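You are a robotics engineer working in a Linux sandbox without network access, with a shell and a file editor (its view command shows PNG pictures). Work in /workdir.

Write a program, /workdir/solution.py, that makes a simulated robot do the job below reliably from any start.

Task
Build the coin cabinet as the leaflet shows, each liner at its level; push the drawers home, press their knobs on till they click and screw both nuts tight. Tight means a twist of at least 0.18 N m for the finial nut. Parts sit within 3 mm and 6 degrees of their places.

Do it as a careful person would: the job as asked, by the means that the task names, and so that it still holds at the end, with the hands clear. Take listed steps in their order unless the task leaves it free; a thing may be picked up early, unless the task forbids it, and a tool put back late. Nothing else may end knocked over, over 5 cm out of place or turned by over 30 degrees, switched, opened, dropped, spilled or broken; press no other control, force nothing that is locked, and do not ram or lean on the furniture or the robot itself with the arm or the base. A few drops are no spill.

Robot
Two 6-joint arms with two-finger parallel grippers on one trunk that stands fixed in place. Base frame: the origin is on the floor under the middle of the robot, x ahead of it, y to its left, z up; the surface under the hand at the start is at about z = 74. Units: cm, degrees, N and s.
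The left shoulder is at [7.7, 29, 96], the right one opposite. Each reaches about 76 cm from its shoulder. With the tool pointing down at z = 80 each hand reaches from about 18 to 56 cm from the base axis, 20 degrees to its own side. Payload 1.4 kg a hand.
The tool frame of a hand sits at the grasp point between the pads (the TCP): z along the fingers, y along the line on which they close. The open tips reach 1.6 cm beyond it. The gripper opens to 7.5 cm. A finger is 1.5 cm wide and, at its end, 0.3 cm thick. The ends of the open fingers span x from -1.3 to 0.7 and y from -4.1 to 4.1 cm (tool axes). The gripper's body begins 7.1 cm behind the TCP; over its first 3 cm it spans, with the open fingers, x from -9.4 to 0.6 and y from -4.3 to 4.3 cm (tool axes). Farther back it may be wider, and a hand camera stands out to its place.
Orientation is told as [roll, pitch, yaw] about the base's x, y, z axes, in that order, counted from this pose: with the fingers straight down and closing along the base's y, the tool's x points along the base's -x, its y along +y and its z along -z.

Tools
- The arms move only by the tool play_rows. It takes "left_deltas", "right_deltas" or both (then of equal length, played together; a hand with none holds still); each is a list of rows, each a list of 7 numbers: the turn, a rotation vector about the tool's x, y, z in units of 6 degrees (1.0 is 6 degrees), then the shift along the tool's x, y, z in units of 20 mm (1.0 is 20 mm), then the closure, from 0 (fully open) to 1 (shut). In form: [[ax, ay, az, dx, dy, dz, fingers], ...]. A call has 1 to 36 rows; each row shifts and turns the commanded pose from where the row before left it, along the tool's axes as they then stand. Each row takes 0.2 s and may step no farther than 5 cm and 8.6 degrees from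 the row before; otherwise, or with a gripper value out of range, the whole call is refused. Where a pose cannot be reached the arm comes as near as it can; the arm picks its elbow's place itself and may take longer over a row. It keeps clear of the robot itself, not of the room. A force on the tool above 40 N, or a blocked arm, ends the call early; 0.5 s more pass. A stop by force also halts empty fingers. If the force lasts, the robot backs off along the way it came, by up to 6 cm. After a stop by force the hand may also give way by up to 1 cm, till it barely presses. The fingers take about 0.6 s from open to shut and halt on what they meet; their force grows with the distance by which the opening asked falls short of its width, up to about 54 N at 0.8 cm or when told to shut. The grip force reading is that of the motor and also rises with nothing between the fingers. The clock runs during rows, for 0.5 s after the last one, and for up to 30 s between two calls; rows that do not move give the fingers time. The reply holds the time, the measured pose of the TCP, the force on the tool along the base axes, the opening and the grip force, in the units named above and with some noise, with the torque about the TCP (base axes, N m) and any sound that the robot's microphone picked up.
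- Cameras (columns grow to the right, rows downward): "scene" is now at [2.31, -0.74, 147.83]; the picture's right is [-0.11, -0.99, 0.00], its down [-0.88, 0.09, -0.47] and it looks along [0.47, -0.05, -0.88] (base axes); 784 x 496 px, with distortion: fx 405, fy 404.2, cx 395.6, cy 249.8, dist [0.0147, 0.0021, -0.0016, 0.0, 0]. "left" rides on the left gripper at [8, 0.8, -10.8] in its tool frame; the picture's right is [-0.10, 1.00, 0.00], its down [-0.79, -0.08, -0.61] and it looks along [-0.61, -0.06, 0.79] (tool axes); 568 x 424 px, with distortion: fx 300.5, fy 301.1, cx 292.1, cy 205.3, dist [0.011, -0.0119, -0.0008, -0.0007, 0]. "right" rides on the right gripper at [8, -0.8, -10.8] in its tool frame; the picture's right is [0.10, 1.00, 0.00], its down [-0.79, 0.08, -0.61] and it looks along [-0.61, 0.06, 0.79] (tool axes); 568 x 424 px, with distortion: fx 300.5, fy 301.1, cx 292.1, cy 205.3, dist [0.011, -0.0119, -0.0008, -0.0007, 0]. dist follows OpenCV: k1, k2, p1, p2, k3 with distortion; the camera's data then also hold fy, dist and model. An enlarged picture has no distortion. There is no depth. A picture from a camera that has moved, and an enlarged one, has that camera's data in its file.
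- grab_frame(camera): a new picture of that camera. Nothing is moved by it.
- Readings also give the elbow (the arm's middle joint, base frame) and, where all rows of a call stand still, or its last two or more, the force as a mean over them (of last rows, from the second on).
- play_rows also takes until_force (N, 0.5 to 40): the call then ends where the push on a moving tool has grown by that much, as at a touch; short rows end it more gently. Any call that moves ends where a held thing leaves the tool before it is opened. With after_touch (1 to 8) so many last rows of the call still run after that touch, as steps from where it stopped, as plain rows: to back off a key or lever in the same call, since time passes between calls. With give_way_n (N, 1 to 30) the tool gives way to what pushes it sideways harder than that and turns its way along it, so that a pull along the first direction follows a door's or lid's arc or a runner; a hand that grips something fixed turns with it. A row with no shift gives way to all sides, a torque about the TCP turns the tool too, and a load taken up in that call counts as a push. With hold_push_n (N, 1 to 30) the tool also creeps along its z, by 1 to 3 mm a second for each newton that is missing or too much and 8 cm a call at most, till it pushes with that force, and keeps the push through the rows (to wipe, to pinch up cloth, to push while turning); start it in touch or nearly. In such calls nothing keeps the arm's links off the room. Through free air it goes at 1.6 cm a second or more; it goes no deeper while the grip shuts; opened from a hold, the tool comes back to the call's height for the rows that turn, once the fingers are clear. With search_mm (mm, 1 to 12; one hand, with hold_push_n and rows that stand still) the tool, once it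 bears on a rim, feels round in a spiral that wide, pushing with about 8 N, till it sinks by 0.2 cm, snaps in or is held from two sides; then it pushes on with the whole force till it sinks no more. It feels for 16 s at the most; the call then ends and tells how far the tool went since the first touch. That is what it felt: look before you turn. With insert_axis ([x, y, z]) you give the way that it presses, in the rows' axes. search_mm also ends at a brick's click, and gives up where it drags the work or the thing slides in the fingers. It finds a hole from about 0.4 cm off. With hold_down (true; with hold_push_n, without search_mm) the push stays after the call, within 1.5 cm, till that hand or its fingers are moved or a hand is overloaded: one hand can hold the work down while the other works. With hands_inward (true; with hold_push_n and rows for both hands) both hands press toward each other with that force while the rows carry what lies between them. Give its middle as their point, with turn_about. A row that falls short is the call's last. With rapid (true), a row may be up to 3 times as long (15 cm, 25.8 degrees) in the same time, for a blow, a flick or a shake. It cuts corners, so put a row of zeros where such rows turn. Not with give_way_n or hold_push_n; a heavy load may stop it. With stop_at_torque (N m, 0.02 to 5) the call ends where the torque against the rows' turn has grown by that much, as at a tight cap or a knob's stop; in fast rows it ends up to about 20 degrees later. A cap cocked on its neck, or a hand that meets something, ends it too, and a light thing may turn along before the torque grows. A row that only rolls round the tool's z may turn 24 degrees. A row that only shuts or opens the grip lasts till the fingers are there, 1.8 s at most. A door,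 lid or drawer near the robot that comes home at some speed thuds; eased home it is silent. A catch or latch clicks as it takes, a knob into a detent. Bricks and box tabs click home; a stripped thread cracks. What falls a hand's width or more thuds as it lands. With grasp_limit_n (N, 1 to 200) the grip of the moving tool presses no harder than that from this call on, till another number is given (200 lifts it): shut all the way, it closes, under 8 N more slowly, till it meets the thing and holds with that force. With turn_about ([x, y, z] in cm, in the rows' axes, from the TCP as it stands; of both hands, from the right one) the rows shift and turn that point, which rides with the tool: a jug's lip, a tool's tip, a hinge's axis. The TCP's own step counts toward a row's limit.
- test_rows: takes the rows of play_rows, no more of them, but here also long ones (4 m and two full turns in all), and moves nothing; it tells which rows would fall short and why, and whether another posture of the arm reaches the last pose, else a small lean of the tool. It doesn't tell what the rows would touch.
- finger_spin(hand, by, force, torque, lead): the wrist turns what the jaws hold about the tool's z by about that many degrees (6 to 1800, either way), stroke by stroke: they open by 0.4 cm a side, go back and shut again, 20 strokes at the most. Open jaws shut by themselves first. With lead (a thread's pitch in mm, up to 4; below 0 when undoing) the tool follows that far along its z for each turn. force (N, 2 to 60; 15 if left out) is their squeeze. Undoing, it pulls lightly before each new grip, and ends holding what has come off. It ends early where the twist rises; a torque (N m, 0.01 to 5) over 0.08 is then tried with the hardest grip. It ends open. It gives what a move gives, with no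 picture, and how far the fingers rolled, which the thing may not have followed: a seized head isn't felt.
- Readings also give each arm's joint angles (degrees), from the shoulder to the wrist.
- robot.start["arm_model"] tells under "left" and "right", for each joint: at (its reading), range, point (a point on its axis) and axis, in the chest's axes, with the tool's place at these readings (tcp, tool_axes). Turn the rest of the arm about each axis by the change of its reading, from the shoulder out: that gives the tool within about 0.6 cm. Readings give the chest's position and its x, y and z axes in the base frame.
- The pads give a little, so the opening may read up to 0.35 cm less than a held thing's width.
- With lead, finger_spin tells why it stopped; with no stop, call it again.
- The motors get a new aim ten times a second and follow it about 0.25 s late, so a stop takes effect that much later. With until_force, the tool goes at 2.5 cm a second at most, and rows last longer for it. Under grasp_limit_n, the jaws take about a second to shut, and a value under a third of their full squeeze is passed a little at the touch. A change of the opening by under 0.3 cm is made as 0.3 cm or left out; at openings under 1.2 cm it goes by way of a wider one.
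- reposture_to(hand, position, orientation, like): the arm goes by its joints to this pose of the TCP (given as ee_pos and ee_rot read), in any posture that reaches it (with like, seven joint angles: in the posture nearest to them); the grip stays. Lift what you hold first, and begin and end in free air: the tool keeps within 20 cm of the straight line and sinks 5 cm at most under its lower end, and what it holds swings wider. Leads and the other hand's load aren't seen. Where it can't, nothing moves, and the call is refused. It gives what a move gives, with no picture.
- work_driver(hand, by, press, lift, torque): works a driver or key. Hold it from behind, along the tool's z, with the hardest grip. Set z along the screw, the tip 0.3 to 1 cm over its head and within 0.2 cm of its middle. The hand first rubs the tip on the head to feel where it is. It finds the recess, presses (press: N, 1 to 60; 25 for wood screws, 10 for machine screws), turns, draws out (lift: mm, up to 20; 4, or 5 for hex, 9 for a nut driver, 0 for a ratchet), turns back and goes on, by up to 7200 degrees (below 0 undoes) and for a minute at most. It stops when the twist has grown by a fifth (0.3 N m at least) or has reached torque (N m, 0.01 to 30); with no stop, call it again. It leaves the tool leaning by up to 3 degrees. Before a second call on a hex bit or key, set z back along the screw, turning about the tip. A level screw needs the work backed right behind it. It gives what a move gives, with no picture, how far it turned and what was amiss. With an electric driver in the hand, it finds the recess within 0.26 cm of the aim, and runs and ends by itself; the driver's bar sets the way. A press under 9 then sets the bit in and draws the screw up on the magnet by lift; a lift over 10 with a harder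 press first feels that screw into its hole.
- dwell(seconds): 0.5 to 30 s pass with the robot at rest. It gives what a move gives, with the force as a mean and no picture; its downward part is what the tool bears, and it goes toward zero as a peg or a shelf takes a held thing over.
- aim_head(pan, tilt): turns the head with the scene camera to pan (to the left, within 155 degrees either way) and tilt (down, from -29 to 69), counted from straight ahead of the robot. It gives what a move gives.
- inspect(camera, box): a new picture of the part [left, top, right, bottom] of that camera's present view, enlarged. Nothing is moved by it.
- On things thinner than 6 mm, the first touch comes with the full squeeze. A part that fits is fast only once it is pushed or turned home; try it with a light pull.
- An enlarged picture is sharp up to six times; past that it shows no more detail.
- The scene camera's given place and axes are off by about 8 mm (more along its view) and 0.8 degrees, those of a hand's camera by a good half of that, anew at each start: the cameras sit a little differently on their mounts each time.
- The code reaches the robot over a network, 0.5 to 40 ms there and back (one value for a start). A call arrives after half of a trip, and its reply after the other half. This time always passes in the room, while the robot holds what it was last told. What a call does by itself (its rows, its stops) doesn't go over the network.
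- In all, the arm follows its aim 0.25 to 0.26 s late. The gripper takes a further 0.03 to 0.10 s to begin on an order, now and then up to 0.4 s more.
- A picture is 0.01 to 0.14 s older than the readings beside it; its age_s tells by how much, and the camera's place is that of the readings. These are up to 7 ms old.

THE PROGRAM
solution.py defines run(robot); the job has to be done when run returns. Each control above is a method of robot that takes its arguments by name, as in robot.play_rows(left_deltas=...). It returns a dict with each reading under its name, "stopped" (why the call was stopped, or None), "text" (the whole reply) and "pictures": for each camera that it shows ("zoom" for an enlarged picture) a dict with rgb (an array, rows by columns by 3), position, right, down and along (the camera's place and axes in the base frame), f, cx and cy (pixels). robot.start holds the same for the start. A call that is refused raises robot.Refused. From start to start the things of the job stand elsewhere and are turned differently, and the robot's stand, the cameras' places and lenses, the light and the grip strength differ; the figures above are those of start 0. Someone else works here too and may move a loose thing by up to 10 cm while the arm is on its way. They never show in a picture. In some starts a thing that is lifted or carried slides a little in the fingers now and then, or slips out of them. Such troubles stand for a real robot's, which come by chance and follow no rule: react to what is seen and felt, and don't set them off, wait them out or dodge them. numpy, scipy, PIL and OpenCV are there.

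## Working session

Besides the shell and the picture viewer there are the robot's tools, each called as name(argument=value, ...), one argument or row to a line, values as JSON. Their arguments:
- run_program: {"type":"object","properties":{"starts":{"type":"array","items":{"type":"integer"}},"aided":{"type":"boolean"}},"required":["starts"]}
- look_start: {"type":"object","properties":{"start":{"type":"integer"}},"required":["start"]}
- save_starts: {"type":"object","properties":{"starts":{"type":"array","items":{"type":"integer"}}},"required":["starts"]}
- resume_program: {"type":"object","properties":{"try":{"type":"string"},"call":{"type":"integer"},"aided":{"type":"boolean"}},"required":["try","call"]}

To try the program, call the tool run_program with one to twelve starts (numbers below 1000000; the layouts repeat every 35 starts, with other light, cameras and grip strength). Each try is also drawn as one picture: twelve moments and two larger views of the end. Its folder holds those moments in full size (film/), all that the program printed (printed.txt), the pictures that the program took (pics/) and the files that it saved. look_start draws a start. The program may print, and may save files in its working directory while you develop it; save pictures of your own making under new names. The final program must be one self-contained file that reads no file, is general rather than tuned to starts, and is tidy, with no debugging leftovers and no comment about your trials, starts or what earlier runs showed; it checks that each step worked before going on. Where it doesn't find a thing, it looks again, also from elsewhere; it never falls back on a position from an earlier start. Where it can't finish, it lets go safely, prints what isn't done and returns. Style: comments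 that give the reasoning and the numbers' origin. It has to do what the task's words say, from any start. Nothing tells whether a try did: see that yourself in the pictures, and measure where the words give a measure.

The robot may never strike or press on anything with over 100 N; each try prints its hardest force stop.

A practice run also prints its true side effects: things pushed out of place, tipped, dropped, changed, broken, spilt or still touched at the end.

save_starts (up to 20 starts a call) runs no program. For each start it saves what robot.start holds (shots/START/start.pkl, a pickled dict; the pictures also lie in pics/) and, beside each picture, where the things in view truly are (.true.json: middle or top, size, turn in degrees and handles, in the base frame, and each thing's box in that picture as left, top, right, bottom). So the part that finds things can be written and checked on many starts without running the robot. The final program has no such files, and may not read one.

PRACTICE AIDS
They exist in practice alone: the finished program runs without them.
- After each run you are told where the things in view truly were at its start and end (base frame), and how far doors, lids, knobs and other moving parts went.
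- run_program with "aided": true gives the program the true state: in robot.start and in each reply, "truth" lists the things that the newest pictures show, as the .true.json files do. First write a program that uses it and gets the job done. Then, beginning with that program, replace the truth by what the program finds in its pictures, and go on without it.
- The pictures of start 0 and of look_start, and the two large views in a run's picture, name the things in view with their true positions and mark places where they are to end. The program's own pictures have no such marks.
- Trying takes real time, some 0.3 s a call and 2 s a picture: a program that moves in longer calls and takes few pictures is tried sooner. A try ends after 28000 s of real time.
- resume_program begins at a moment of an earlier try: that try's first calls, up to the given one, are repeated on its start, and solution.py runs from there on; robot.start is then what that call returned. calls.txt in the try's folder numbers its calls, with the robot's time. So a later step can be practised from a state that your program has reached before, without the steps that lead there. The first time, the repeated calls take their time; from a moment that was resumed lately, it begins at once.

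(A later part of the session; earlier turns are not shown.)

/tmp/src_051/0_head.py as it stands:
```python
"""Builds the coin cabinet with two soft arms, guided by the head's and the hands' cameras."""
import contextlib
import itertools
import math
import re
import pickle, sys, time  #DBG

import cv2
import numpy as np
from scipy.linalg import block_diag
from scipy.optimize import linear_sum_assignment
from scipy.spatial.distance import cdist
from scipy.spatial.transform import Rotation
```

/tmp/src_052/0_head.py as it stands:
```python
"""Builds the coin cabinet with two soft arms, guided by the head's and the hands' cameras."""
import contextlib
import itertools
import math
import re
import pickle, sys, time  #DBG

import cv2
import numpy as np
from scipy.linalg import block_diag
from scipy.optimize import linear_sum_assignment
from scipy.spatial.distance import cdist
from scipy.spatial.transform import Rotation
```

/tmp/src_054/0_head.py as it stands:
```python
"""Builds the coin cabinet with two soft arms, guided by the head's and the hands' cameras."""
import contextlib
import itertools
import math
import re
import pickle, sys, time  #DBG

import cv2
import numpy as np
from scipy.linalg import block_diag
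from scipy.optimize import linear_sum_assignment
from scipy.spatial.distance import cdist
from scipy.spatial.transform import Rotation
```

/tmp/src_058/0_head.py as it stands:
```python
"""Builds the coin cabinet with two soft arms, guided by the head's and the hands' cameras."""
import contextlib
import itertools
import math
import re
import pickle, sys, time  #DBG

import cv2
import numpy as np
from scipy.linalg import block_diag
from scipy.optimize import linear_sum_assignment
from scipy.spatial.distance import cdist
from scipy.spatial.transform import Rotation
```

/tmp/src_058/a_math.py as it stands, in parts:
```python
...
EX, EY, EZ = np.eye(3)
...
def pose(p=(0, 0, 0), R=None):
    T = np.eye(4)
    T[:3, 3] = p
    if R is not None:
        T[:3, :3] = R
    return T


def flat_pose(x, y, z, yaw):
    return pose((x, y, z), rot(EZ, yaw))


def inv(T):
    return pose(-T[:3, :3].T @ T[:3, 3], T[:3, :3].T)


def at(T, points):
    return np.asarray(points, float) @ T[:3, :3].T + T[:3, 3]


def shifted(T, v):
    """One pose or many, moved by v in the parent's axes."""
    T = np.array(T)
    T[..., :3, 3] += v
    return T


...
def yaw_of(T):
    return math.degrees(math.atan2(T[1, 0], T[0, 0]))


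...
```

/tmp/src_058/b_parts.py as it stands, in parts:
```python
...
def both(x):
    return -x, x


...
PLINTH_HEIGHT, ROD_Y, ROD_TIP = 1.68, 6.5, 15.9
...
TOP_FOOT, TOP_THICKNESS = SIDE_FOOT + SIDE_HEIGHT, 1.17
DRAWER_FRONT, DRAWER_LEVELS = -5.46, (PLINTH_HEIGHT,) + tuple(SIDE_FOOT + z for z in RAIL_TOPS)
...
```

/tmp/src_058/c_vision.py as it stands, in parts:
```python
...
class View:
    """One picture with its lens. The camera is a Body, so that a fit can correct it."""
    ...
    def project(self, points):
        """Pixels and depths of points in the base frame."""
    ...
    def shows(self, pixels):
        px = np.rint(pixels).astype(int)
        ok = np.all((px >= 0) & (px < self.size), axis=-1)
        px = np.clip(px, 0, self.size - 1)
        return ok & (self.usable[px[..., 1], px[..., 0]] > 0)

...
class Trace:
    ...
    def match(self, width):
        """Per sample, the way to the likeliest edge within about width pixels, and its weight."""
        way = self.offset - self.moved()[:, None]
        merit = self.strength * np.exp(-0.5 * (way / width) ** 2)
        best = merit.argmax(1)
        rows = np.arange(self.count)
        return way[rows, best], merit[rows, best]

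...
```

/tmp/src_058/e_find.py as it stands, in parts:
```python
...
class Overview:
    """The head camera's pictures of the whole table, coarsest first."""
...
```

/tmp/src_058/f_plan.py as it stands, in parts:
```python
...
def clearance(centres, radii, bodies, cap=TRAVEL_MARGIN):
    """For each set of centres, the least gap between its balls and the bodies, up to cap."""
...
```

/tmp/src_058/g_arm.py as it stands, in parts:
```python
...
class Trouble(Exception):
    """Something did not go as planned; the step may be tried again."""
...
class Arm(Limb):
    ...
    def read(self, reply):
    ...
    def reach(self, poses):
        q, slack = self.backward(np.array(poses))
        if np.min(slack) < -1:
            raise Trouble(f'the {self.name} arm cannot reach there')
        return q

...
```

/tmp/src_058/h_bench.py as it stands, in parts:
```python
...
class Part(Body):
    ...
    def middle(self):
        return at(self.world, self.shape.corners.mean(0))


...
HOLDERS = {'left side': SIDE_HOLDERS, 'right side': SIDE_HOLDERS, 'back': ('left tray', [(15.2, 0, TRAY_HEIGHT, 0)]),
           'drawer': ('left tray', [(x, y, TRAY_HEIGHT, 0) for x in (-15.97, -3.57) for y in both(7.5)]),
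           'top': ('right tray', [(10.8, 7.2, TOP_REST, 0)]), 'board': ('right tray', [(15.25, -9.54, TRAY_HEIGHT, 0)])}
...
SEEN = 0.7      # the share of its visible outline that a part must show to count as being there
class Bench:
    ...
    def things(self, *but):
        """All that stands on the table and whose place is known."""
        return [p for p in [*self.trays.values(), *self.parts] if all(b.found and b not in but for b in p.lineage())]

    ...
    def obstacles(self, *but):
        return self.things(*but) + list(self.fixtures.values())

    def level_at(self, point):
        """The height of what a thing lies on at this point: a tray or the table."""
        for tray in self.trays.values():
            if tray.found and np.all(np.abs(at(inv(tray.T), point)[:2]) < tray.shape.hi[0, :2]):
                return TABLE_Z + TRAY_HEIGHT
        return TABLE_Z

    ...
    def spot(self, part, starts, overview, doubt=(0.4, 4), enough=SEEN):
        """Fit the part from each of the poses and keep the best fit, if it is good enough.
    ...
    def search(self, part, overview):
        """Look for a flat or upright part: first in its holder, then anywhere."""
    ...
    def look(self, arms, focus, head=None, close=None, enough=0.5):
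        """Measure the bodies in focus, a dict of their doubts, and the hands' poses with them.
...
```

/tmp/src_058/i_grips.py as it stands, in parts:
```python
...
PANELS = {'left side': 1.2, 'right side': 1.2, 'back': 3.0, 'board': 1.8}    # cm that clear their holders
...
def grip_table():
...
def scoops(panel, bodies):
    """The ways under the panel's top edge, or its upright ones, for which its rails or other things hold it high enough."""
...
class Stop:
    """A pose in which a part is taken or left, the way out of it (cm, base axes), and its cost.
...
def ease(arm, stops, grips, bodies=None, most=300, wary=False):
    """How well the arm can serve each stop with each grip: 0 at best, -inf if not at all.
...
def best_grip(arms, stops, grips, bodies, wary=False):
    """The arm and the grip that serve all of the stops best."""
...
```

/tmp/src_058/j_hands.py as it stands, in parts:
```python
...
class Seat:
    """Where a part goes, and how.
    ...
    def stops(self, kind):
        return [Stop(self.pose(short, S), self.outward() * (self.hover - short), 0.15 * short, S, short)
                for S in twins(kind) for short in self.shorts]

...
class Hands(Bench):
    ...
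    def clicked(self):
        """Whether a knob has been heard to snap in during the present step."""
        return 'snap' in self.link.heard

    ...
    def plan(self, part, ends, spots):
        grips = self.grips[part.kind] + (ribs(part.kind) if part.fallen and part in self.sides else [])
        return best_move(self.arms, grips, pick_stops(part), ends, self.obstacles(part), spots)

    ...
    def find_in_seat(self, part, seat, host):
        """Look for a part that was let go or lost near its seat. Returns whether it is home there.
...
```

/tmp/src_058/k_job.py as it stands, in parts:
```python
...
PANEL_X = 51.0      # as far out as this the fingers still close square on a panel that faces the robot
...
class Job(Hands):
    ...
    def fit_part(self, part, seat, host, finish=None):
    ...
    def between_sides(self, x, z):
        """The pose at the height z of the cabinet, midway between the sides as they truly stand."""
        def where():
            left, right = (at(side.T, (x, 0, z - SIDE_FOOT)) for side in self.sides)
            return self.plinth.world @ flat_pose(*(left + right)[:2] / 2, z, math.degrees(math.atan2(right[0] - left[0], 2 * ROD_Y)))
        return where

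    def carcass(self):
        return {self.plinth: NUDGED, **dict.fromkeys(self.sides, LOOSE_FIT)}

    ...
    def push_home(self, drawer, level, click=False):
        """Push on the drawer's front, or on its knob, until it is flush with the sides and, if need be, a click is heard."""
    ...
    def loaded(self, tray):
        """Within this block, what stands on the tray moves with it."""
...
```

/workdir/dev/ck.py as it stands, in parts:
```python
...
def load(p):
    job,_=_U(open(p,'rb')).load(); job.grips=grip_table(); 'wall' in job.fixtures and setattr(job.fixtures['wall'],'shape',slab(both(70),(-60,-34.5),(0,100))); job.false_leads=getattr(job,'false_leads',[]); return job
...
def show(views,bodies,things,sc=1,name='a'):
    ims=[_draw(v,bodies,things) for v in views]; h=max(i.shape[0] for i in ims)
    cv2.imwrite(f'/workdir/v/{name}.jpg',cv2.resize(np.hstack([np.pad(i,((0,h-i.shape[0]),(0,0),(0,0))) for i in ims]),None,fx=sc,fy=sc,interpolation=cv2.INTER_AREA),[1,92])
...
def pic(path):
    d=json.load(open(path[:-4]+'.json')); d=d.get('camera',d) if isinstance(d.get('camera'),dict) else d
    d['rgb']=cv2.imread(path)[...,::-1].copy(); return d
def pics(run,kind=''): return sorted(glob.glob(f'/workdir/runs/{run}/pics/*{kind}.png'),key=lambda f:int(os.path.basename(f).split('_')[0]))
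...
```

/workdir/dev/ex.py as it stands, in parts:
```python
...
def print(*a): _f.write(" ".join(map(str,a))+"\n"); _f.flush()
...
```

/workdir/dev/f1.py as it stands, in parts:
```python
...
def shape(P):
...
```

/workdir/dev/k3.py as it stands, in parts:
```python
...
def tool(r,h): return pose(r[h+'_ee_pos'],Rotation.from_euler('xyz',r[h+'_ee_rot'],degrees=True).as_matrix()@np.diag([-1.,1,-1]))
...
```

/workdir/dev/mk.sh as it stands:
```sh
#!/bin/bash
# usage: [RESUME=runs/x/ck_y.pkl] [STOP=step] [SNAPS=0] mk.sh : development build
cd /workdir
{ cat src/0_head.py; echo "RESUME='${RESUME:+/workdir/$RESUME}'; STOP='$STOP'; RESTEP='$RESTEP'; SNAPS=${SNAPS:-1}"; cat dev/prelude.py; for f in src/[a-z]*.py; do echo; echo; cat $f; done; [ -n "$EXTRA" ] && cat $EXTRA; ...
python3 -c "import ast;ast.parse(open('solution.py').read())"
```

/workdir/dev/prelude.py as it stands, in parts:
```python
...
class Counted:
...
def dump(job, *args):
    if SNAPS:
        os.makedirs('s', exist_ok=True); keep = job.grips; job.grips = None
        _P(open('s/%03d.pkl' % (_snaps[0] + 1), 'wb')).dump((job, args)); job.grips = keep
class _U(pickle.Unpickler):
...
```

```bash
cd /workdir && cat > dev/t27.py <<'E'
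exec(open('/workdir/dev/ck.py').read())
G0=grip_table(); grip_table=lambda: G0
for f in sorted(glob.glob('runs/05[48]_*/ck_back.pkl')):
    J=load(f); b=J.back
    mouth = J.between_sides(4.81, TOP_FOOT); drop = TOP_FOOT - PLINTH_HEIGHT
    seat=Seat(lambda: mouth() @ pose((0, 0, -drop)), J.carcass(), (drop, drop - 0.53))
    tr=J.trays['left tray']; T0=tr.T.copy(); x0=b.T[0,3]; out=[]
    with J.loaded(tr):
        for x in (49,50,51,51.5,52,52.5):
            tr.T=shifted(T0,(x-x0)*EX); m=J.plan(b,seat.stops('back'),list); out.append('%.1f'%m.score if m else '----')
        tr.T=T0
    print(f[5:17],b.T[:2,3].round(1),J.plinth.T[:2,3].round(1),*out,flush=True)
E
python3 dev/t27.py; python3 - <<'E'
import glob,re
R=[]
for f in glob.glob('/workdir/runs/05[1248]_*/dbg.txt'):
    L=open(f).read().split('\n')
    for i,l in enumerate(L):
        m=re.match(r'TAKE (left side|right side|back|board)',l)
        if m:
            for k in L[i+1:i+8]:
                if k.startswith('      '+m[1]):
                    s=[(float(a),int(b)) for a,b in re.findall(r'(\d\.\d\d)/(\d+)',k)]
                    R.append((round(sum(a*b for a,b in s)/max(1,sum(b for a,b in s)),2),m[1],f[14:26])); break
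print(sorted(R)[:24],len(R))
E
```

```text
054_start104 [51.3 37. ] [39.6  8.2] -0.2 -0.2 -0.2 -0.2 -0.2 -0.2
054_start105 [51.5 26.1] [39.6 -2.4] -0.7 -0.9 -1.1 -1.2 -1.3 -1.5
054_start71/ [51.2 27.3] [39.4 -1.4] -0.8 -1.0 -1.3 -1.5 -1.8 -2.1
054_start74/ [51.3 42.6] [39.4 14.5] -0.2 -0.2 -0.2 -0.2 -0.2 -0.2
054_start75/ [51.8 22.5] [39.4 -6.4] -0.3 -0.3 -0.3 -0.3 -0.3 -0.3
054_start79/ [51.4 31.9] [39.6  3.9] -0.3 -0.3 -0.4 -0.4 -0.4 -0.5
054_start80/ [51.5 36.9] [39.7  8.9] -0.3 -0.3 -0.3 -0.3 -0.3 -0.4
054_start83/ [51.7 36.8] [39.6  8.5] -0.2 -0.2 -0.2 -0.2 -0.2 -0.2
054_start91/ [51.8 21.8] [39.6 -7.3] -0.3 -0.3 -0.3 -0.3 -0.3 -0.3
054_start93/ [51.8 37.2] [39.4  9.6] -0.2 -0.2 -0.2 -0.2 -0.2 -0.2
058_start102 [52.3 32.4] [39.6  4.1] -1.1 -1.4 -2.1 -2.6 ---- ----
058_start103 [51.5 23.2] [39.6 -5.4] -0.5 -0.5 -0.6 -0.7 -0.7 -0.9
058_start72/ [49.  41.9] [39.9 13.9] -0.3 -0.3 -0.3 -0.4 -0.4 -0.4
058_start73/ [51.  27.2] [39.6 -1.4] -0.5 -0.6 -0.8 -0.8 -0.9 -1.1
058_start76/ [51.2 36.6] [39.7  9.2] -0.2 -0.2 -0.3 -0.3 -0.3 -0.3
058_start89/ [52.  42.5] [39.5 14.6] -0.3 -0.3 -0.3 -0.3 -0.3 -0.3
058_start92/ [51.2 27.7] [39.5 -0.5] -0.4 -0.4 -0.5 -0.5 -0.5 -0.6
058_start94/ [51.5 41.4] [39.7 13.5] -0.3 -0.3 -0.3 -0.3 -0.3 -0.3
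058_start96/ [51.8 22.9] [39.8 -6.2] -0.4 -0.5 -0.5 -0.6 -0.6 -0.7
058_start97/ [51.8 36.2] [39.4  8. ] -0.3 -0.3 -0.4 -0.4 -0.5 -0.5
058_start99/ [52.1 38.1] [39.4 10.2] -0.2 -0.2 -0.2 -0.2 -0.2 -0.2
[(0.27, 'left side', '054_start100'), (0.44, 'right side', '058_start90/'), (0.44, 'right side', '058_start90/'), (0.44, 'right side', '058_start90/'), (0.53, 'right side', '058_start90/'), (0.56, 'board', '052_start60/'), (0.57, 'right side', '058_start90/'), (0.58, 'right side', '058_start90/'), (0.61, 'right side', '058_start90/'), (0.61, 'right side', '058_start90/'), (0.66, 'right side', '058_start90/'), (0.83, 'right side', '058_start102'), (0.86, 'left side', '051_start53/'), (0.88, 'left side', '054_start74/'), (0.89, 'left side', '052_start59/'), (0.89, 'right side', '058_start89/'), (0.9, 'back', '054_start91/'), (0.9, 'left side', '051_start45/'), (0.9, 'right side', '052_start66/'), (0.9, 'right side', '054_start83/'), (0.91, 'back', '054_start74/'), (0.91, 'board', '051_start47/'), (0.91, 'board', '058_start92/'), (0.91, 'left side', '052_start65/')] 197
```

```bash
cd /workdir && dev/pa <<'E'
@@ h_
<<<<
            if part.kind in PANELS:
                crowded |= clearance(part.middle[None, None], np.zeros(1), [p for p in others if p.kind in PANELS] + leaflet)[0] < 0.1
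====
            if part.kind in PANELS:
                crowded |= clearance(part.middle[None, None], np.zeros(1), [p for p in others if p.kind in PANELS] + leaflet)[0] < 0.1
                crowded |= enough > SEEN and any(np.linalg.norm(part.middle - lead) < 2.5 for lead in self.false_leads)
>>>>
<<<<
            near = (starts[0][:3, 3], 32)
====
            near = (starts[0][:3, 3], 32)
        # The grain of a toppled panel passes for the rails of an upright one, so that is ruled out first.
        if part.kind in PANELS and self.between is not None and self.search_toppled(part, overview, 0.88):
            return True
>>>>
<<<<
        return part.kind in PANELS and self.search_fallen(part, overview)

    def search_fallen(self, panel, overview):…        starts = []
        for sign in both(1):
====
        if part.kind not in PANELS:
            return False
        # One that has dropped on its feet stands near where it was lost, and has kept its heading more or less.
        starts = [flat_pose(*place[:2], self.level_at(place), yaw_of(part.T) + yaw) for yaw in both(12)
                  for place in part.middle + list(itertools.product((-4, 0, 4), (-4, 0, 4), [0]))]
        return self.spot(part, starts, overview, (1.2, 8), 0.8) or self.search_toppled(part, overview, 0.75)

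    def search_toppled(self, panel, overview, enough):
        """Look for a panel that lies on its face, also on other things, round the place where it was lost."""
        point, heading, starts = panel.middle, yaw_of(panel.T), []
        for sign in both(1):
>>>>
<<<<
        return self.spot(panel, starts, overview, (0.5, 4, 0.8), 0.75)
====
        return self.spot(panel, starts, overview, (0.5, 4, 0.8), enough)
>>>>
@@ j_
<<<<
            seen = self.look([arm], {part: doubt}, around, around if isinstance(part.shape, Turned) else None)
            part.doubted = not seen
====
            # A side's many rails find some edges anywhere near it.
            seen = self.look([arm], {part: doubt}, around, around if isinstance(part.shape, Turned) else None,
                             SEEN if part in self.sides else 0.5)
            part.doubted = not seen
            if part in self.sides and not seen:
                part.found = False
                self.false_leads.append(part.middle)
>>>>
<<<<
        frame, stops, lo, hi = self.between, [], *part.shape.bounds
====
        if part in (self.back, self.board):
            # These are too thin to stand on their own.
            return []
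        frame, stops, lo, hi = self.between, [], *part.shape.bounds
>>>>
<<<<
        score = ease(arm, stops, [grip], self.obstacles(arm.tool))[:, 0]
        return stops[score.argmax()] if np.isfinite(score.max()) else None
====
        score = ease(arm, stops, [grip], self.obstacles(arm.tool))[:, 0] if stops else []
        return stops[score.argmax()] if np.isfinite(score).any() else None
>>>>
@@ k_
<<<<
    def turn_cabinet(self, slack=1):
====
    def turn_cabinet(self, slack=1, yaw=-12.0):
>>>>
<<<<
        site = self.site(45.0, -12.0)
====
        site = self.site(45.0, yaw)
>>>>
<<<<
    def need(self, part):
====
    def turn_for_knob(self, seat):
        """Where the leaflet keeps the cabinet near, the lowest hole may be all but out of reach. Then it is turned the other way."""
        for yaw in (20.0,) if yaw_of(self.plinth.T) > 8 else (-12.0, 20.0):
            self.turn_cabinet(2, yaw)
            if max(ease(arm, seat.stops('knob'), self.grips['knob'], self.obstacles(*self.knobs)).max() for arm in self.arms) > -1.2:
                return

    def need(self, part):
>>>>
<<<<
        near = part.parent is None and part.way_out is None and seat.near(part)
        if (part.parent is host or not part.found or near) and self.find_in_seat(part, seat, host):
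====
        if (part.parent is host or not part.found or part.loose and seat.near(part)) and self.find_in_seat(part, seat, host):
>>>>
<<<<
    def fit_side(self, side, y):
====
    def fit_panel(self, panel, seat, host):
        """The grip on a thin panel cannot be changed, so its tray is drawn nearer until one grip serves both ends."""
        for _ in range(2 * panel.loose):
            move = self.plan(panel, seat.stops(panel.kind), list)
            if move is None or move.score < -3:
                self.draw_near(panel, panel.T[0, 3] - 3)
        self.fit_part(panel, seat, host)

    def fit_side(self, side, y):
>>>>
<<<<
        self.fit_part(self.back, Seat(
====
        self.fit_panel(self.back, Seat(
>>>>
<<<<
        if liner.found and liner.parent is None and liner.way_out is None:
====
        if liner.loose:
>>>>
<<<<
        if not self.clicked() and self.knobs[i].found and self.knobs[i].parent is None and self.knobs[i].way_out is None:
====
        if self.knobs[i].loose and not self.clicked():
>>>>
<<<<
                self.push_home(drawer, DRAWER_LEVELS[i])
            self.turn_cabinet(2)
====
                self.push_home(drawer, DRAWER_LEVELS[i])
            self.turn_for_knob(seat)
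>>>>
<<<<
        if self.top.found and self.top.parent is None and self.top.way_out is None:
====
        if self.top.loose:
>>>>
<<<<
        self.fit_part(self.board, seat, self.top)
====
        self.fit_panel(self.board, seat, self.top)
>>>>
<<<<
    def draw_near(self, tray, panel):
====
    def draw_near(self, panel, x=PANEL_X):
>>>>
<<<<
        for _ in range(3):
            distance = panel.T[0, 3] - PANEL_X
====
        tray = self.trays[HOLDERS[panel.kind][0]]
        for _ in range(3):
            distance = panel.T[0, 3] - x
>>>>
<<<<
            if distance < 1.5 or abs(at(inv(tray.T), panel.middle)[0] - 15.2) > 1:
====
            if distance < 1.5 or panel.fallen or abs(at(inv(tray.T), panel.middle)[0] - 15.2) > 1:
>>>>
<<<<
lambda: self.draw_near(left, self.back)
====
lambda: self.draw_near(self.back)
>>>>
<<<<
lambda: self.draw_near(right, self.board)
====
lambda: self.draw_near(self.board)
>>>>
<<<<
            # A fresh grip may do better, but the thin panels would not stand on their own.
            if failures > 1 and arm.held and arm.held.kind not in ('back', 'board'):
====
            # A fresh grip may do better.
            if failures > 1:
>>>>
@@ h_
<<<<
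    @property
    def fallen(self):
====
    @property
    def loose(self):
        """Whether it is known to lie free: in no hand and in no seat."""
        return self.found and self.parent is None and self.way_out is None

    @property
    def fallen(self):
>>>>
E
grep -n "search_fallen" -r src dev/*.py; ls runs/058_start90/pics | grep scene | tr '\n' ' '; sed -n 226,228p runs/058_start90/dbg.txt | cut -c1-100
```

```text
000_scene.json 000_scene.png 004_scene.json 004_scene.png 006_scene.json 006_scene.png 007_scene.json 007_scene.png 241_scene.json 241_scene.png 266_scene.json 266_scene.png 298_scene.json 298_scene.png 334_scene.json 334_scene.png 357_scene.json 357_scene.png 393_scene.json 393_scene.png 426_scene.json 426_scene.png 450_scene.json 450_scene.png 483_scene.json 483_scene.png TROUBLE right side the left arm stopped in row 5 (left hand): the held thing left the tool; the comm
travel left 1 legs to [ 24.23  33.43 112.12] [ 10. -30.  95.  80.   0.   0.] lag [ 0.24  0.23 -0.52 
   spot green liner [ 37.12 -14.53  74.87] -180 0.99 841 False
```

```bash
cd /workdir && dev/pa <<'E'
@@ k_
<<<<
        if not part.found:
            raise Trouble(f'the {part.name} is not found')
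====
        if not part.found:
            # What was ruled out gets another chance.
            self.false_leads = []
            raise Trouble(f'the {part.name} is not found')
>>>>
E
cat > dev/t28.py <<'E'
exec(open('/workdir/dev/ck.py').read())
import time
def ov(J,run,first):
    P=pics(run); n=[i for i,p in enumerate(P) if os.path.basename(p).startswith('%03d_scene'%first)][0]
    return Overview([View(pic(p),J.head) for p in P[n:n+13]])
_log=log
def log(*a):
    if a[0]=='   spot' and a[4]>0.7: _log(*a)
for run,ck,first,k in (('058_start90','right_side',241,1),('054_start100','left_side',149,0),('054_start101','right_side',272,1)):
    J=load(f'runs/{run}/ck_{ck}.pkl'); s=J.sides[k]; s.found=False
    if k==0: s.T=flat_pose(31.5,20.5,80,-85)
    elif '90' in run: s.T=shifted(s.T,(-3,-2,6))
    O=ov(J,run,first); t=time.time(); J.search(s,O); print(run,s.found,s.middle,s.T[:3,1],s.T[:3,2],time.time()-t)
    if s.fallen:
        S=scoops(s,J.obstacles(s)); print('  scoops',len(S))
        try:
            a,w=best_grip(J.arms,[Stop(s.T,4*EZ)],S,J.obstacles(s)); print('  ',a.name,w.final.T[:3,3],w.final.T[:3,2],w.under,w.rise)
        except Trouble as e: print('  ',e)
    if '90' in run:
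        vs=sorted(O.views[1:],key=lambda v:-v.shows(v.project(at(s.T,s.shape.corners))[0]).sum())
        show(vs[:2],[s],J.things(),0.8); pickle.dump(s.T,open('/tmp/fallen90.pkl','wb'))
E
python3 dev/t28.py
```

```text
   spot right side [45.93 23.41 77.54] 90 0.93 517 False
   spot right side [45.92 23.39 77.57] 90 0.93 517 False
   spot right side [45.41 23.15 78.35] 90 0.84 466 False
   spot right side [40.58 18.37 74.31] 0 0.95 195 False
   spot right side [39.08 17.32 79.35] -3 0.77 379 False
   spot right side [46.27 21.55 76.98] 91 0.73 398 False
   spot right side [46.19 21.51 77.11] 91 0.73 397 False
   spot right side [44.71 21.   79.43] 92 0.74 403 False
   spot right side [39.45 15.83 78.49] -2 0.72 332 False
058_start90 True [39.94 23.43 77.22] [ 0.01 -0.   -1.  ] [-1.    0.   -0.01] 5.421635150909424
  scoops 4
   right [-6.65  0.   10.38] [ 0.87  0.   -0.5 ] [ 1.3 -0.  -0. ] [ 2.9  -5.37  0.  ]
   spot left side [46.25 32.99 74.84] -92 0.75 837 True
   spot left side [46.31 33.01 74.84] 88 0.94 396 True
   spot left side [46.34 33.03 74.81] 88 0.94 371 True
   spot left side [46.27 32.99 74.81] -92 0.74 825 True
   spot left side [28.78 18.26 74.01] -101 0.89 1147 False
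   spot left side [28.78 18.26 74.01] -101 0.89 1150 False
054_start100 True [28.54 18.31 80.02] [ 0.98 -0.19 -0.01] [ 0.01 -0.    1.  ] 14.398778438568115
   spot right side [43.66 29.88 77.07] 82 0.93 546 False
   spot right side [43.59 29.83 77.19] 83 0.89 526 False
   spot right side [38.91 37.34 75.72] 173 0.71 251 False
   spot right side [43.67 29.88 77.06] 82 0.92 540 False
   spot right side [43.44 29.58 77.4 ] 82 0.82 491 False
   spot right side [42.93 29.2  78.27] 83 0.81 478 False
054_start101 True [37.72 30.65 77.46] [-0.11  0.05 -0.99] [-0.99  0.13  0.11] 5.122313976287842
  scoops 87
   left [ 1.46  0.   13.15] [-0.5   0.   -0.87] [-0.  -0.  -1.3] [ 0.   -5.95 -3.09]
```

```bash
cd /workdir && cat dev/prelude.py | sed -n 1,90p
```

```text
import os, traceback, glob, copy
np.set_printoptions(precision=2, suppress=True, linewidth=200)
_log = open('dbg.txt', 'w'); _t0 = time.time(); _snaps = [0]
def log(*a):
    _log.write(' '.join(map(str, a)) + '\n'); _log.flush()
def _draw(view, bodies, blockers):
    im = view.rgb[..., ::-1].copy(); im[view.usable == 0] = im[view.usable == 0] // 4 * 3 + np.uint8([40, 0, 0])
    for b in bodies:
        t = Trace(view, b, blockers, 4)
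        if not t.count: continue
        way, w = t.match(1.0)
        for p, a, c in zip(t.pixels, way, w):
            cv2.circle(im, tuple(int(v) for v in np.rint(p * 16)), 12, (0, 255, 0) if abs(a) < 1.2 and c > 0.15 else (255, 0, 255), -1, cv2.LINE_AA, 4)
    return im
def snap(views, seen, things):
    _snaps[0] += 1
    if SNAPS:
        os.makedirs('s', exist_ok=True)
        ims = [_draw(v, seen, things) for v in views]; h = max(i.shape[0] for i in ims)
        cv2.imwrite('s/%03d.jpg' % _snaps[0], np.hstack([np.pad(i, ((0, h - i.shape[0]), (0, 0), (0, 0))) for i in ims]), [1, 88])
    return '#%d c%d' % (_snaps[0], _R.calls)
class Counted:
    def __init__(s, robot): s.r = robot; s.calls = 0; s.start = robot.start; s.Refused = robot.Refused; s.last = None
    def __getattr__(s, name):
        f = getattr(s.r, name)
        def call(**k):
            out = f(**k); s.calls += 1
            if name not in ('grab_frame', 'inspect'):
                s.last = out
                extra = {n: v for n, v in out.items() if n not in s.start and not n.endswith('mean force') and n not in ('truth',) and 'joints allow' not in n and n != 'stops so far'}
                if out['stopped'] or extra: log('      REPLY', name, out['stopped'], extra)
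            elif 'heard' in out or 'snap' in str(out.get('text')): log('      REPLY', name, out.get('heard'), 'in text' * ('snap' in str(out.get('text'))))
            return out
        return call
class _P(pickle.Pickler):
    def persistent_id(s, o):
        if isinstance(o, Counted): return 'robot'
        for k, v in SHAPES.items():
            if o is v: return 'shape ' + k
        if isinstance(o, Body) or isinstance(o, Shape) or isinstance(o, Limb) or isinstance(o, View) or isinstance(o, Bench): pass
    def reducer_override(s, o):
        if isinstance(o, type) and globals().get(o.__name__) is o and o.__module__ == __name__: return _cls, (o.__name__,)
        if isinstance(o, View): return _view, (cv2.imencode('.jpg', o.rgb, [1, 97])[1], cv2.imencode('.png', o.usable)[1]), {k: v for k, v in o.__dict__.items() if k not in ('rgb', 'tone', 'usable')}
        return NotImplemented
import types
_m = types.ModuleType('_devmod'); sys.modules['_devmod'] = _m
def _cls(name): return globals()[name]
_cls.__module__ = '_devmod'; _m._cls = _cls
def _view(rgb, usable):
    v = View.__new__(View); v.rgb = cv2.imdecode(rgb, 1); v.usable = cv2.imdecode(usable, 0)
    v.tone = np.log(cv2.GaussianBlur(v.rgb.astype(np.float32), (0, 0), 0.7) + 25.0); return v
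_view.__module__ = '_devmod'; _m._view = _view
def dump(job, *args):
    if SNAPS:
        os.makedirs('s', exist_ok=True); keep = job.grips; job.grips = None
        _P(open('s/%03d.pkl' % (_snaps[0] + 1), 'wb')).dump((job, args)); job.grips = keep
class _U(pickle.Unpickler):
    def persistent_load(s, k): return _R if k == 'robot' else SHAPES[k[6:]]
def checkpoint(job, name):
    keep = job.grips, getattr(job, 'views', None); job.grips = job.views = None
    _P(open('ck_%s.pkl' % name.replace(' ', '_'), 'wb')).dump((job, _R.calls))
    job.grips, job.views = keep
    log('=== CHECKPOINT', name, 'call', _R.calls, 'real %.0f' % (time.time() - _t0), 't', _R.last and _R.last['t'])
def dev_job(robot):
    global _R
    _R = Counted(robot)
    if not RESUME: return Job(_R), None
    job, _R.calls = _U(open(RESUME, 'rb')).load(); job.grips = grip_table()
    job.fixtures['wall'].shape = slab(both(70), (-60, -34.5), (0, 100))
    job.link = Link(_R)
    for a in job.arms:
        a.link = job.link; a.taboos = []; a.shyness = getattr(a, 'shyness', 0.0)
    job.fixtures['plate'].shape = slab(*PLATE); job.false_leads = getattr(job, 'false_leads', [])
    if not hasattr(job, 'homes'):
        job.note_trays()
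        for h, t in zip(job.holders, job.trays.values()): h.T, h.parent = np.eye(4), t
    return job, RESTEP or os.path.basename(RESUME)[3:-4].replace('_', ' ')
```

```bash
cd /workdir && dev/pa <<'E'
@@ dev/prelude.py
<<<<
    global _R
    _R = Counted(robot)
    if not RESUME: return Job(_R), None
====
    global _R, RESUME, STOP
    _R = Counted(robot)
    if not RESUME: return Job(_R), None
    if ',' in RESUME:
        def _off(pair):
            j = _U(open('/workdir/' + pair[0].replace('/workdir/', ''), 'rb')).load()[0]
            return sum(np.linalg.norm(a.tool.T[:3, 3] - robot.start[a.name + '_ee_pos']) for a in j.arms)
        RESUME, STOP = min(zip(RESUME.split(','), STOP.split(',')), key=_off)
        RESUME = '/workdir/' + RESUME.replace('/workdir/', ''); log('resume', RESUME, STOP)
>>>>
E
RESUME=runs/058_start90/ck_right_side.pkl,runs/058_start102/ck_back.pkl,runs/058_start72/ck_knob_1.pkl STOP='back,turn cabinet,nut 1' dev/mk.sh
```

```text
(no output)
```

resume_program(
  try="058_start90",
  call=194,
)

```text
start 90: the program ran to its end; ended at 398 s after 220 calls; force stops 0; side effects: none; picture: runs/059_start90/film.png
truly, at the start (base frame, cm): cabinet plinth middle [43.2, 3.9, 82.0], turned -89.0 degrees; cabinet side middle [48.2, 40.8, 80.8], turned -179.0 degrees; cabinet side middle [48.6, 22.8, 80.8], turned -179.0 degrees; cabinet back middle [53.8, 31.9, 80.5], turned -89.0 degrees; coin drawer middle [27.2, 38.8, 75.9], turned -89.0 degrees; dime liner middle [37.1, -14.7, 75.7], turned -90.0 degrees; coin drawer middle [27.6, 23.8, 75.9], turned -89.0 degrees; cent liner middle [24.0, -13.2, 75.7], turned 127.0 degrees; coin drawer middle [39.6, 39.1, 75.9], turned -89.0 degrees; nickel liner middle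 [37.1, -27.7, 75.7], turned -90.0 degrees; coin drawer middle [40.0, 24.1, 75.9], turned -89.0 degrees; quarter liner middle [26.3, -27.7, 75.7], turned -90.0 degrees; cabinet top middle [49.3, -17.3, 76.8], turned -90.0 degrees; name board middle [53.7, -34.0, 76.8], turned -90.0 degrees; drawer knob middle [26.7, -35.7, 75.7], turned 32.0 degrees; drawer knob middle [50.5, -28.2, 75.7], turned -102.0 degrees
truly, at the end (base frame, cm): cabinet plinth middle [39.6, 3.8, 82.0], turned -89.0 degrees; cabinet side middle [39.4, 10.0, 81.4], turned -89.0 degrees; cabinet side middle [42.1, 24.9, 76.8], turned 58.0 degrees; cabinet back middle [53.8, 31.8, 80.5], turned -90.0 degrees; coin drawer middle [27.3, 39.2, 75.9], turned -90.0 degrees; dime liner middle [37.1, -14.7, 75.7], turned -90.0 degrees; coin drawer middle [27.3, 24.2, 75.9], turned -90.0 degrees; cent liner middle [24.0, -13.2, 75.7], turned 127.0 degrees; coin drawer middle [39.7, 39.2, 75.9], turned -90.0 degrees; nickel liner middle [37.1, -27.7, 75.7], turned -90.0 degrees; coin drawer middle [39.6, 24.6, 75.9], turned -93.0 degrees; quarter liner middle [26.3, -27.7, 75.7], turned -90.0 degrees; cabinet top middle [49.3, -17.3, 76.8], turned -90.0 degrees; name board middle [53.7, -34.0, 76.8], turned -90.0 degrees; drawer knob middle [26.7, -35.7, 75.7], turned 32.0 degrees; drawer knob middle [50.5, -28.2, 75.7], turned -102.0 degrees
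right side: the left arm stopped in row 5 (left hand): the held thing left the tool; the commanded pose is now the measured one
right side: the fingers missed the right side
right side: no hand reaches there
right side: no hand reaches there
right side: no hand reaches there
right side: no hand reaches there
right side: no hand reaches there
right side: no hand reaches there
right side: no hand reaches there
right side: no hand reaches there
not done: right side
```

resume_program(
  try="058_start102",
  call=242,
)

```text
start 102: the program ran to its end; ended at 407 s after 88 calls; force stops 0; side effects: none; picture: runs/060_start102/film.png
truly, at the start (base frame, cm): cabinet plinth middle [45.6, 4.1, 82.0], turned -75.0 degrees; cabinet side middle [48.2, 41.0, 80.8], turned -180.0 degrees; cabinet side middle [48.2, 23.0, 80.8], turned -180.0 degrees; cabinet back middle [53.7, 32.0, 80.5], turned -90.0 degrees; coin drawer middle [27.3, 39.5, 75.9], turned -90.0 degrees; dime liner middle [37.1, -14.7, 75.7], turned -90.0 degrees; coin drawer middle [27.3, 24.5, 75.9], turned -90.0 degrees; cent liner middle [24.0, -11.0, 75.7], turned -118.0 degrees; coin drawer middle [39.7, 39.5, 75.9], turned -90.0 degrees; nickel liner middle [37.1, -27.7, 75.7], turned -90.0 degrees; coin drawer middle [39.7, 24.5, 75.9], turned -90.0 degrees; quarter liner middle [26.3, -27.7, 75.7], turned -90.0 degrees; cabinet top middle [49.3, -17.3, 76.8], turned -90.0 degrees; name board middle [53.7, -34.0, 76.8], turned -90.0 degrees; drawer knob middle [24.5, -37.7, 76.1], turned -90.0 degrees; drawer knob middle [32.4, -35.4, 75.7], turned 115.0 degrees
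truly, at the end (base frame, cm): cabinet plinth middle [39.8, 3.7, 82.0], turned -89.0 degrees; cabinet side middle [39.7, 9.9, 81.4], turned -89.0 degrees; cabinet side middle [39.9, -2.6, 81.4], turned 91.0 degrees; cabinet back middle [44.6, 3.7, 81.5], turned 91.0 degrees; coin drawer middle [27.1, 39.5, 75.9], turned -90.0 degrees; dime liner middle [37.1, -14.7, 75.7], turned -90.0 degrees; coin drawer middle [27.2, 24.5, 75.9], turned -90.0 degrees; cent liner middle [24.0, -11.0, 75.7], turned -118.0 degrees; coin drawer middle [39.5, 39.6, 75.9], turned -90.0 degrees; nickel liner middle [37.1, -27.7, 75.7], turned -90.0 degrees; coin drawer middle [39.6, 24.6, 75.9], turned -90.0 degrees; quarter liner middle [26.3, -27.7, 75.7], turned -90.0 degrees; cabinet top middle [49.3, -17.3, 76.8], turned -90.0 degrees; name board middle [53.7, -34.0, 76.8], turned -90.0 degrees; drawer knob middle [24.5, -37.7, 76.1], turned -90.0 degrees; drawer knob middle [32.4, -35.4, 75.7], turned 115.0 degrees
```

resume_program(
  try="058_start72",
  call=769,
)

```text
start 72: the program ran to its end; ended at 1480 s after 402 calls; force stops 0; side effects: none; picture: runs/061_start72/film.png
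truly, at the start (base frame, cm): cabinet plinth middle [39.9, 14.0, 82.0], turned -93.0 degrees; cabinet side middle [43.2, 51.0, 80.8], turned -180.0 degrees; cabinet side middle [43.2, 33.0, 80.8], turned -180.0 degrees; cabinet back middle [48.7, 42.0, 80.5], turned -90.0 degrees; coin drawer middle [22.3, 49.5, 75.9], turned -90.0 degrees; dime liner middle [32.1, -4.7, 75.7], turned -90.0 degrees; coin drawer middle [22.3, 34.5, 75.9], turned -90.0 degrees; cent liner middle [21.0, -3.6, 75.7], turned 6.0 degrees; coin drawer middle [34.7, 49.5, 75.9], turned -90.0 degrees; nickel liner middle [32.1, -17.7, 75.7], turned -90.0 degrees; coin drawer middle [34.7, 34.5, 75.9], turned -90.0 degrees; quarter liner middle [21.3, -17.7, 75.7], turned -90.0 degrees; cabinet top middle [44.3, -7.3, 76.8], turned -90.0 degrees; name board middle [48.7, -24.0, 76.8], turned -90.0 degrees; drawer knob middle [19.5, -27.7, 76.1], turned -90.0 degrees; drawer knob middle [33.6, -26.0, 75.8], turned 126.0 degrees
truly, at the end (base frame, cm): cabinet plinth middle [43.0, 14.5, 82.0], turned -103.0 degrees; cabinet side middle [44.4, 20.6, 81.4], turned -103.0 degrees; cabinet side middle [41.6, 8.4, 81.4], turned 77.0 degrees; coin drawer middle [42.3, 14.7, 76.9], turned -103.0 degrees; coin drawer middle [42.3, 14.7, 85.5], turned -103.0 degrees; coin drawer middle [42.2, 14.7, 82.7], turned -104.0 degrees; nickel liner middle [42.3, 14.6, 82.9], turned 76.0 degrees; coin drawer middle [42.1, 14.7, 79.9], turned -104.0 degrees; cabinet top middle [42.9, 14.4, 88.6], turned -103.0 degrees; name board middle [48.7, -24.0, 76.8], turned -90.0 degrees; drawer knob middle [37.1, 15.9, 85.6], turned -103.0 degrees; drawer knob middle [37.0, 15.9, 80.0], turned -104.0 degrees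; drawer knob middle [37.0, 15.8, 77.0], turned 77.0 degrees; drawer knob middle [37.0, 15.9, 82.8], turned 77.0 degrees; finial nut middle [42.0, -18.1, 75.9], turned 176.0 degrees; coin cabinet leaflet middle [64.1, 11.6, 87.3], turned -88.0 degrees
```

```bash
cd /workdir; grep -v "   spot \(dr\|kn\|nu\|gr\|re\|bl\|or\|to\|pl\|bo\|ba\)" runs/059_start90/dbg.txt | grep -v "spot right side.* 0\.[0-6]" | sed -n 10,60p | cut -c1-200; grep -n "TROUBLE\|^cabinet" runs/061_start72/dbg.txt runs/060_start102/dbg.txt| cut -c1-150; grep -n "DRAW" runs/060_start102/dbg.txt; ls runs/059_start90/s
```

```text
PUT right side left [39.72 -2.53 75.39] 0
      REPLY play_rows stopped in row 5 (left hand): the held thing left the tool; the commanded pose is now the measured one {'stopped in row 5 (left hand)': 'the held thing left the tool; the command
TROUBLE right side the left arm stopped in row 5 (left hand): the held thing left the tool; the commanded pose is now the measured one 
travel left 1 legs to [ 24.25  33.43 112.15] [ 10. -30.  95.  80.   0.   0.] lag [ 0.46 -0.04 -0.22  0.25 -0.52  0.46]
   spot right side [46.23 24.05 76.67] 91 0.91 320 False
   spot right side [45.48 23.57 78.47] 90 0.95 520 False
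   spot right side [45.47 23.55 78.5 ] 90 0.95 521 False
   spot right side [69.22 12.03 75.47] 93 0.81 355 True
   spot right side [68.06 11.64 76.72] 93 0.82 363 True
   spot right side [67.55 11.88 77.28] 93 0.8 356 True
   spot right side [45.83 21.76 77.36] 92 0.72 380 False
   spot right side [45.26 21.26 78.89] 91 0.71 388 False
   spot right side [64.27  6.03 74.62] 3 0.8 365 True
   spot right side [62.5   5.87 76.6 ] 3 0.78 358 True
   spot right side [62.08  5.82 77.11] 3 0.78 357 True
GRIP right -3.4540810959660146 [-6.79 -1.14 10.38] z [ 0.7   0.51 -0.5 ] x [-0.4  -0.29 -0.87]
travel right 3 legs to [33.51 15.11 80.91] [  69.   45.  122.  -49.  -15. -105.] lag [-0.1   0.02  0.31 -0.14 -0.49  0.49]
 look #2 c228 True [0.91] right [ 0.28  0.15  0.04 -0.55 -0.26 -0.19] 
      right side [ 0.04 -0.06 -0.02 -0.12 -0.1  -0.11] 0.00/0 0.90/300 | 88 97 94 96 82 100
GRIP right -3.7011973976842087 [-6.79 -1.14 10.38] z [ 0.7   0.51 -0.5 ] x [-0.4  -0.29 -0.87]
SCOOP right [45.5  23.49 78.48] [-6.15  0.   10.38] [ 0.87  0.   -0.5 ] [ 1.8 -0.  -0. ] [ 2.9  -5.37  0.  ] [ 0.52  0.69 -0.5 ]
  before [-0.05 -0.08 -0.12 -0.18  0.27 -0.08] [-0.5 -1.   1.9]
  under [-0.17  2.37 -0.19 -0.23  0.14  0.42] [ 0.  -1.5 -0.1] #3 c236
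  risen [-0.53  5.51  4.77 -0.24  0.07  0.62] [ 0.8 -0.4 -2.2] #4 c239
 closed 0.0
TROUBLE right side the fingers missed the right side 
travel right 2 legs to [ 24.55 -32.68 111.61] [-10. -30.  95.  80.   0.   0.] lag [-0.37  0.31 -0.18  0.47  0.1  -0.14]
GRIP right -9.233294300736176 [-6.69 -1.44 10.38] z [ 0.7   0.51 -0.5 ] x [-0.4  -0.29 -0.87]
travel right 3 legs to [33.22 15.5  81.02] [  71.   45.  121.  -48.  -19. -103.] lag [ 0.07 -0.15  0.28  0.09 -0.13  0.11]
 look #5 c266 True [0.86, 0.58, 0.84] right [ 0.03 -0.11 -0.01 -0.06 -0.12 -0.19] 
      right side [ 0.4   0.8  -0.82  3.71  1.31 -3.21] 0.92/12 0.97/337 | 90 51 90 94 83 100
TROUBLE right side no hand reaches there 
      REPLY play_rows None {'right hand out of reach, approached as far as the arm can': "row 5 (row 5: the arm would meet the robot's body; short by 0.3 cm and 0.0 degrees)"}
travel right 4 legs to [ 24.19 -33.25 111.35] [-10. -30.  95.  80.   0.   0.] lag [ 3.06  0.73 -0.89  0.2  -2.04  2.34]
   spot right side [45.79 24.26 77.65] 84 0.95 467 False
TROUBLE right side no hand reaches there 
travel right 1 legs to [ 24.47 -32.64 111.46] [-10. -30.  95.  80.   0.   0.] lag [ 0.1   0.29 -0.41  0.21 -0.67  0.25]
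   spot right side [45.8  24.26 77.64] 84 0.96 474 False
TROUBLE right side no hand reaches there 
   spot right side [45.8  24.27 77.63] 84 0.95 471 False
TROUBLE right side no hand reaches there 
   spot right side [45.81 24.27 77.62] 84 0.95 473 False
TROUBLE right side no hand reaches there 
   spot right side [45.81 24.27 77.62] 84 0.95 474 False
TROUBLE right side no hand reaches there 
   spot right side [45.81 24.27 77.61] 84 0.95 472 False
TROUBLE right side no hand reaches there 
   spot right side [45.81 24.27 77.61] 84 0.95 474 False
TROUBLE right side no hand reaches there 
=== CHECKPOINT end call 395 real 219 t 366.6
tray off [-2.08  0.09 -0.    0.03 -0.01 -0.6 ]
runs/061_start72/dbg.txt:3:cabinet 0.7692753117665813 2.982142411785983
runs/061_start72/dbg.txt:4:cabinet 0.7692753117665813 29.018749016426934
runs/061_start72/dbg.txt:25:cabinet 1.4668144188167176 1.8856793268740848
runs/061_start72/dbg.txt:75:cabinet 1.6401798247553123 1.9990260259134323
runs/061_start72/dbg.txt:180:cabinet 1.5140852988515665 1.180825650884189
runs/061_start72/dbg.txt:265:cabinet 1.043789459984292 0.8887103669803094
runs/061_start72/dbg.txt:312:cabinet 0.8721081716348114 33.11414919866097
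runs/061_start72/dbg.txt:335:cabinet 1.1009290829596372 0.7324550105287001
3:DRAW 3.0
13:DRAW 0.20635084260528203
001.jpg
001.pkl
002.jpg
002.pkl
003.jpg
004.jpg
005.jpg
005.pkl
006.jpg
006.pkl
007.jpg
007.pkl
```

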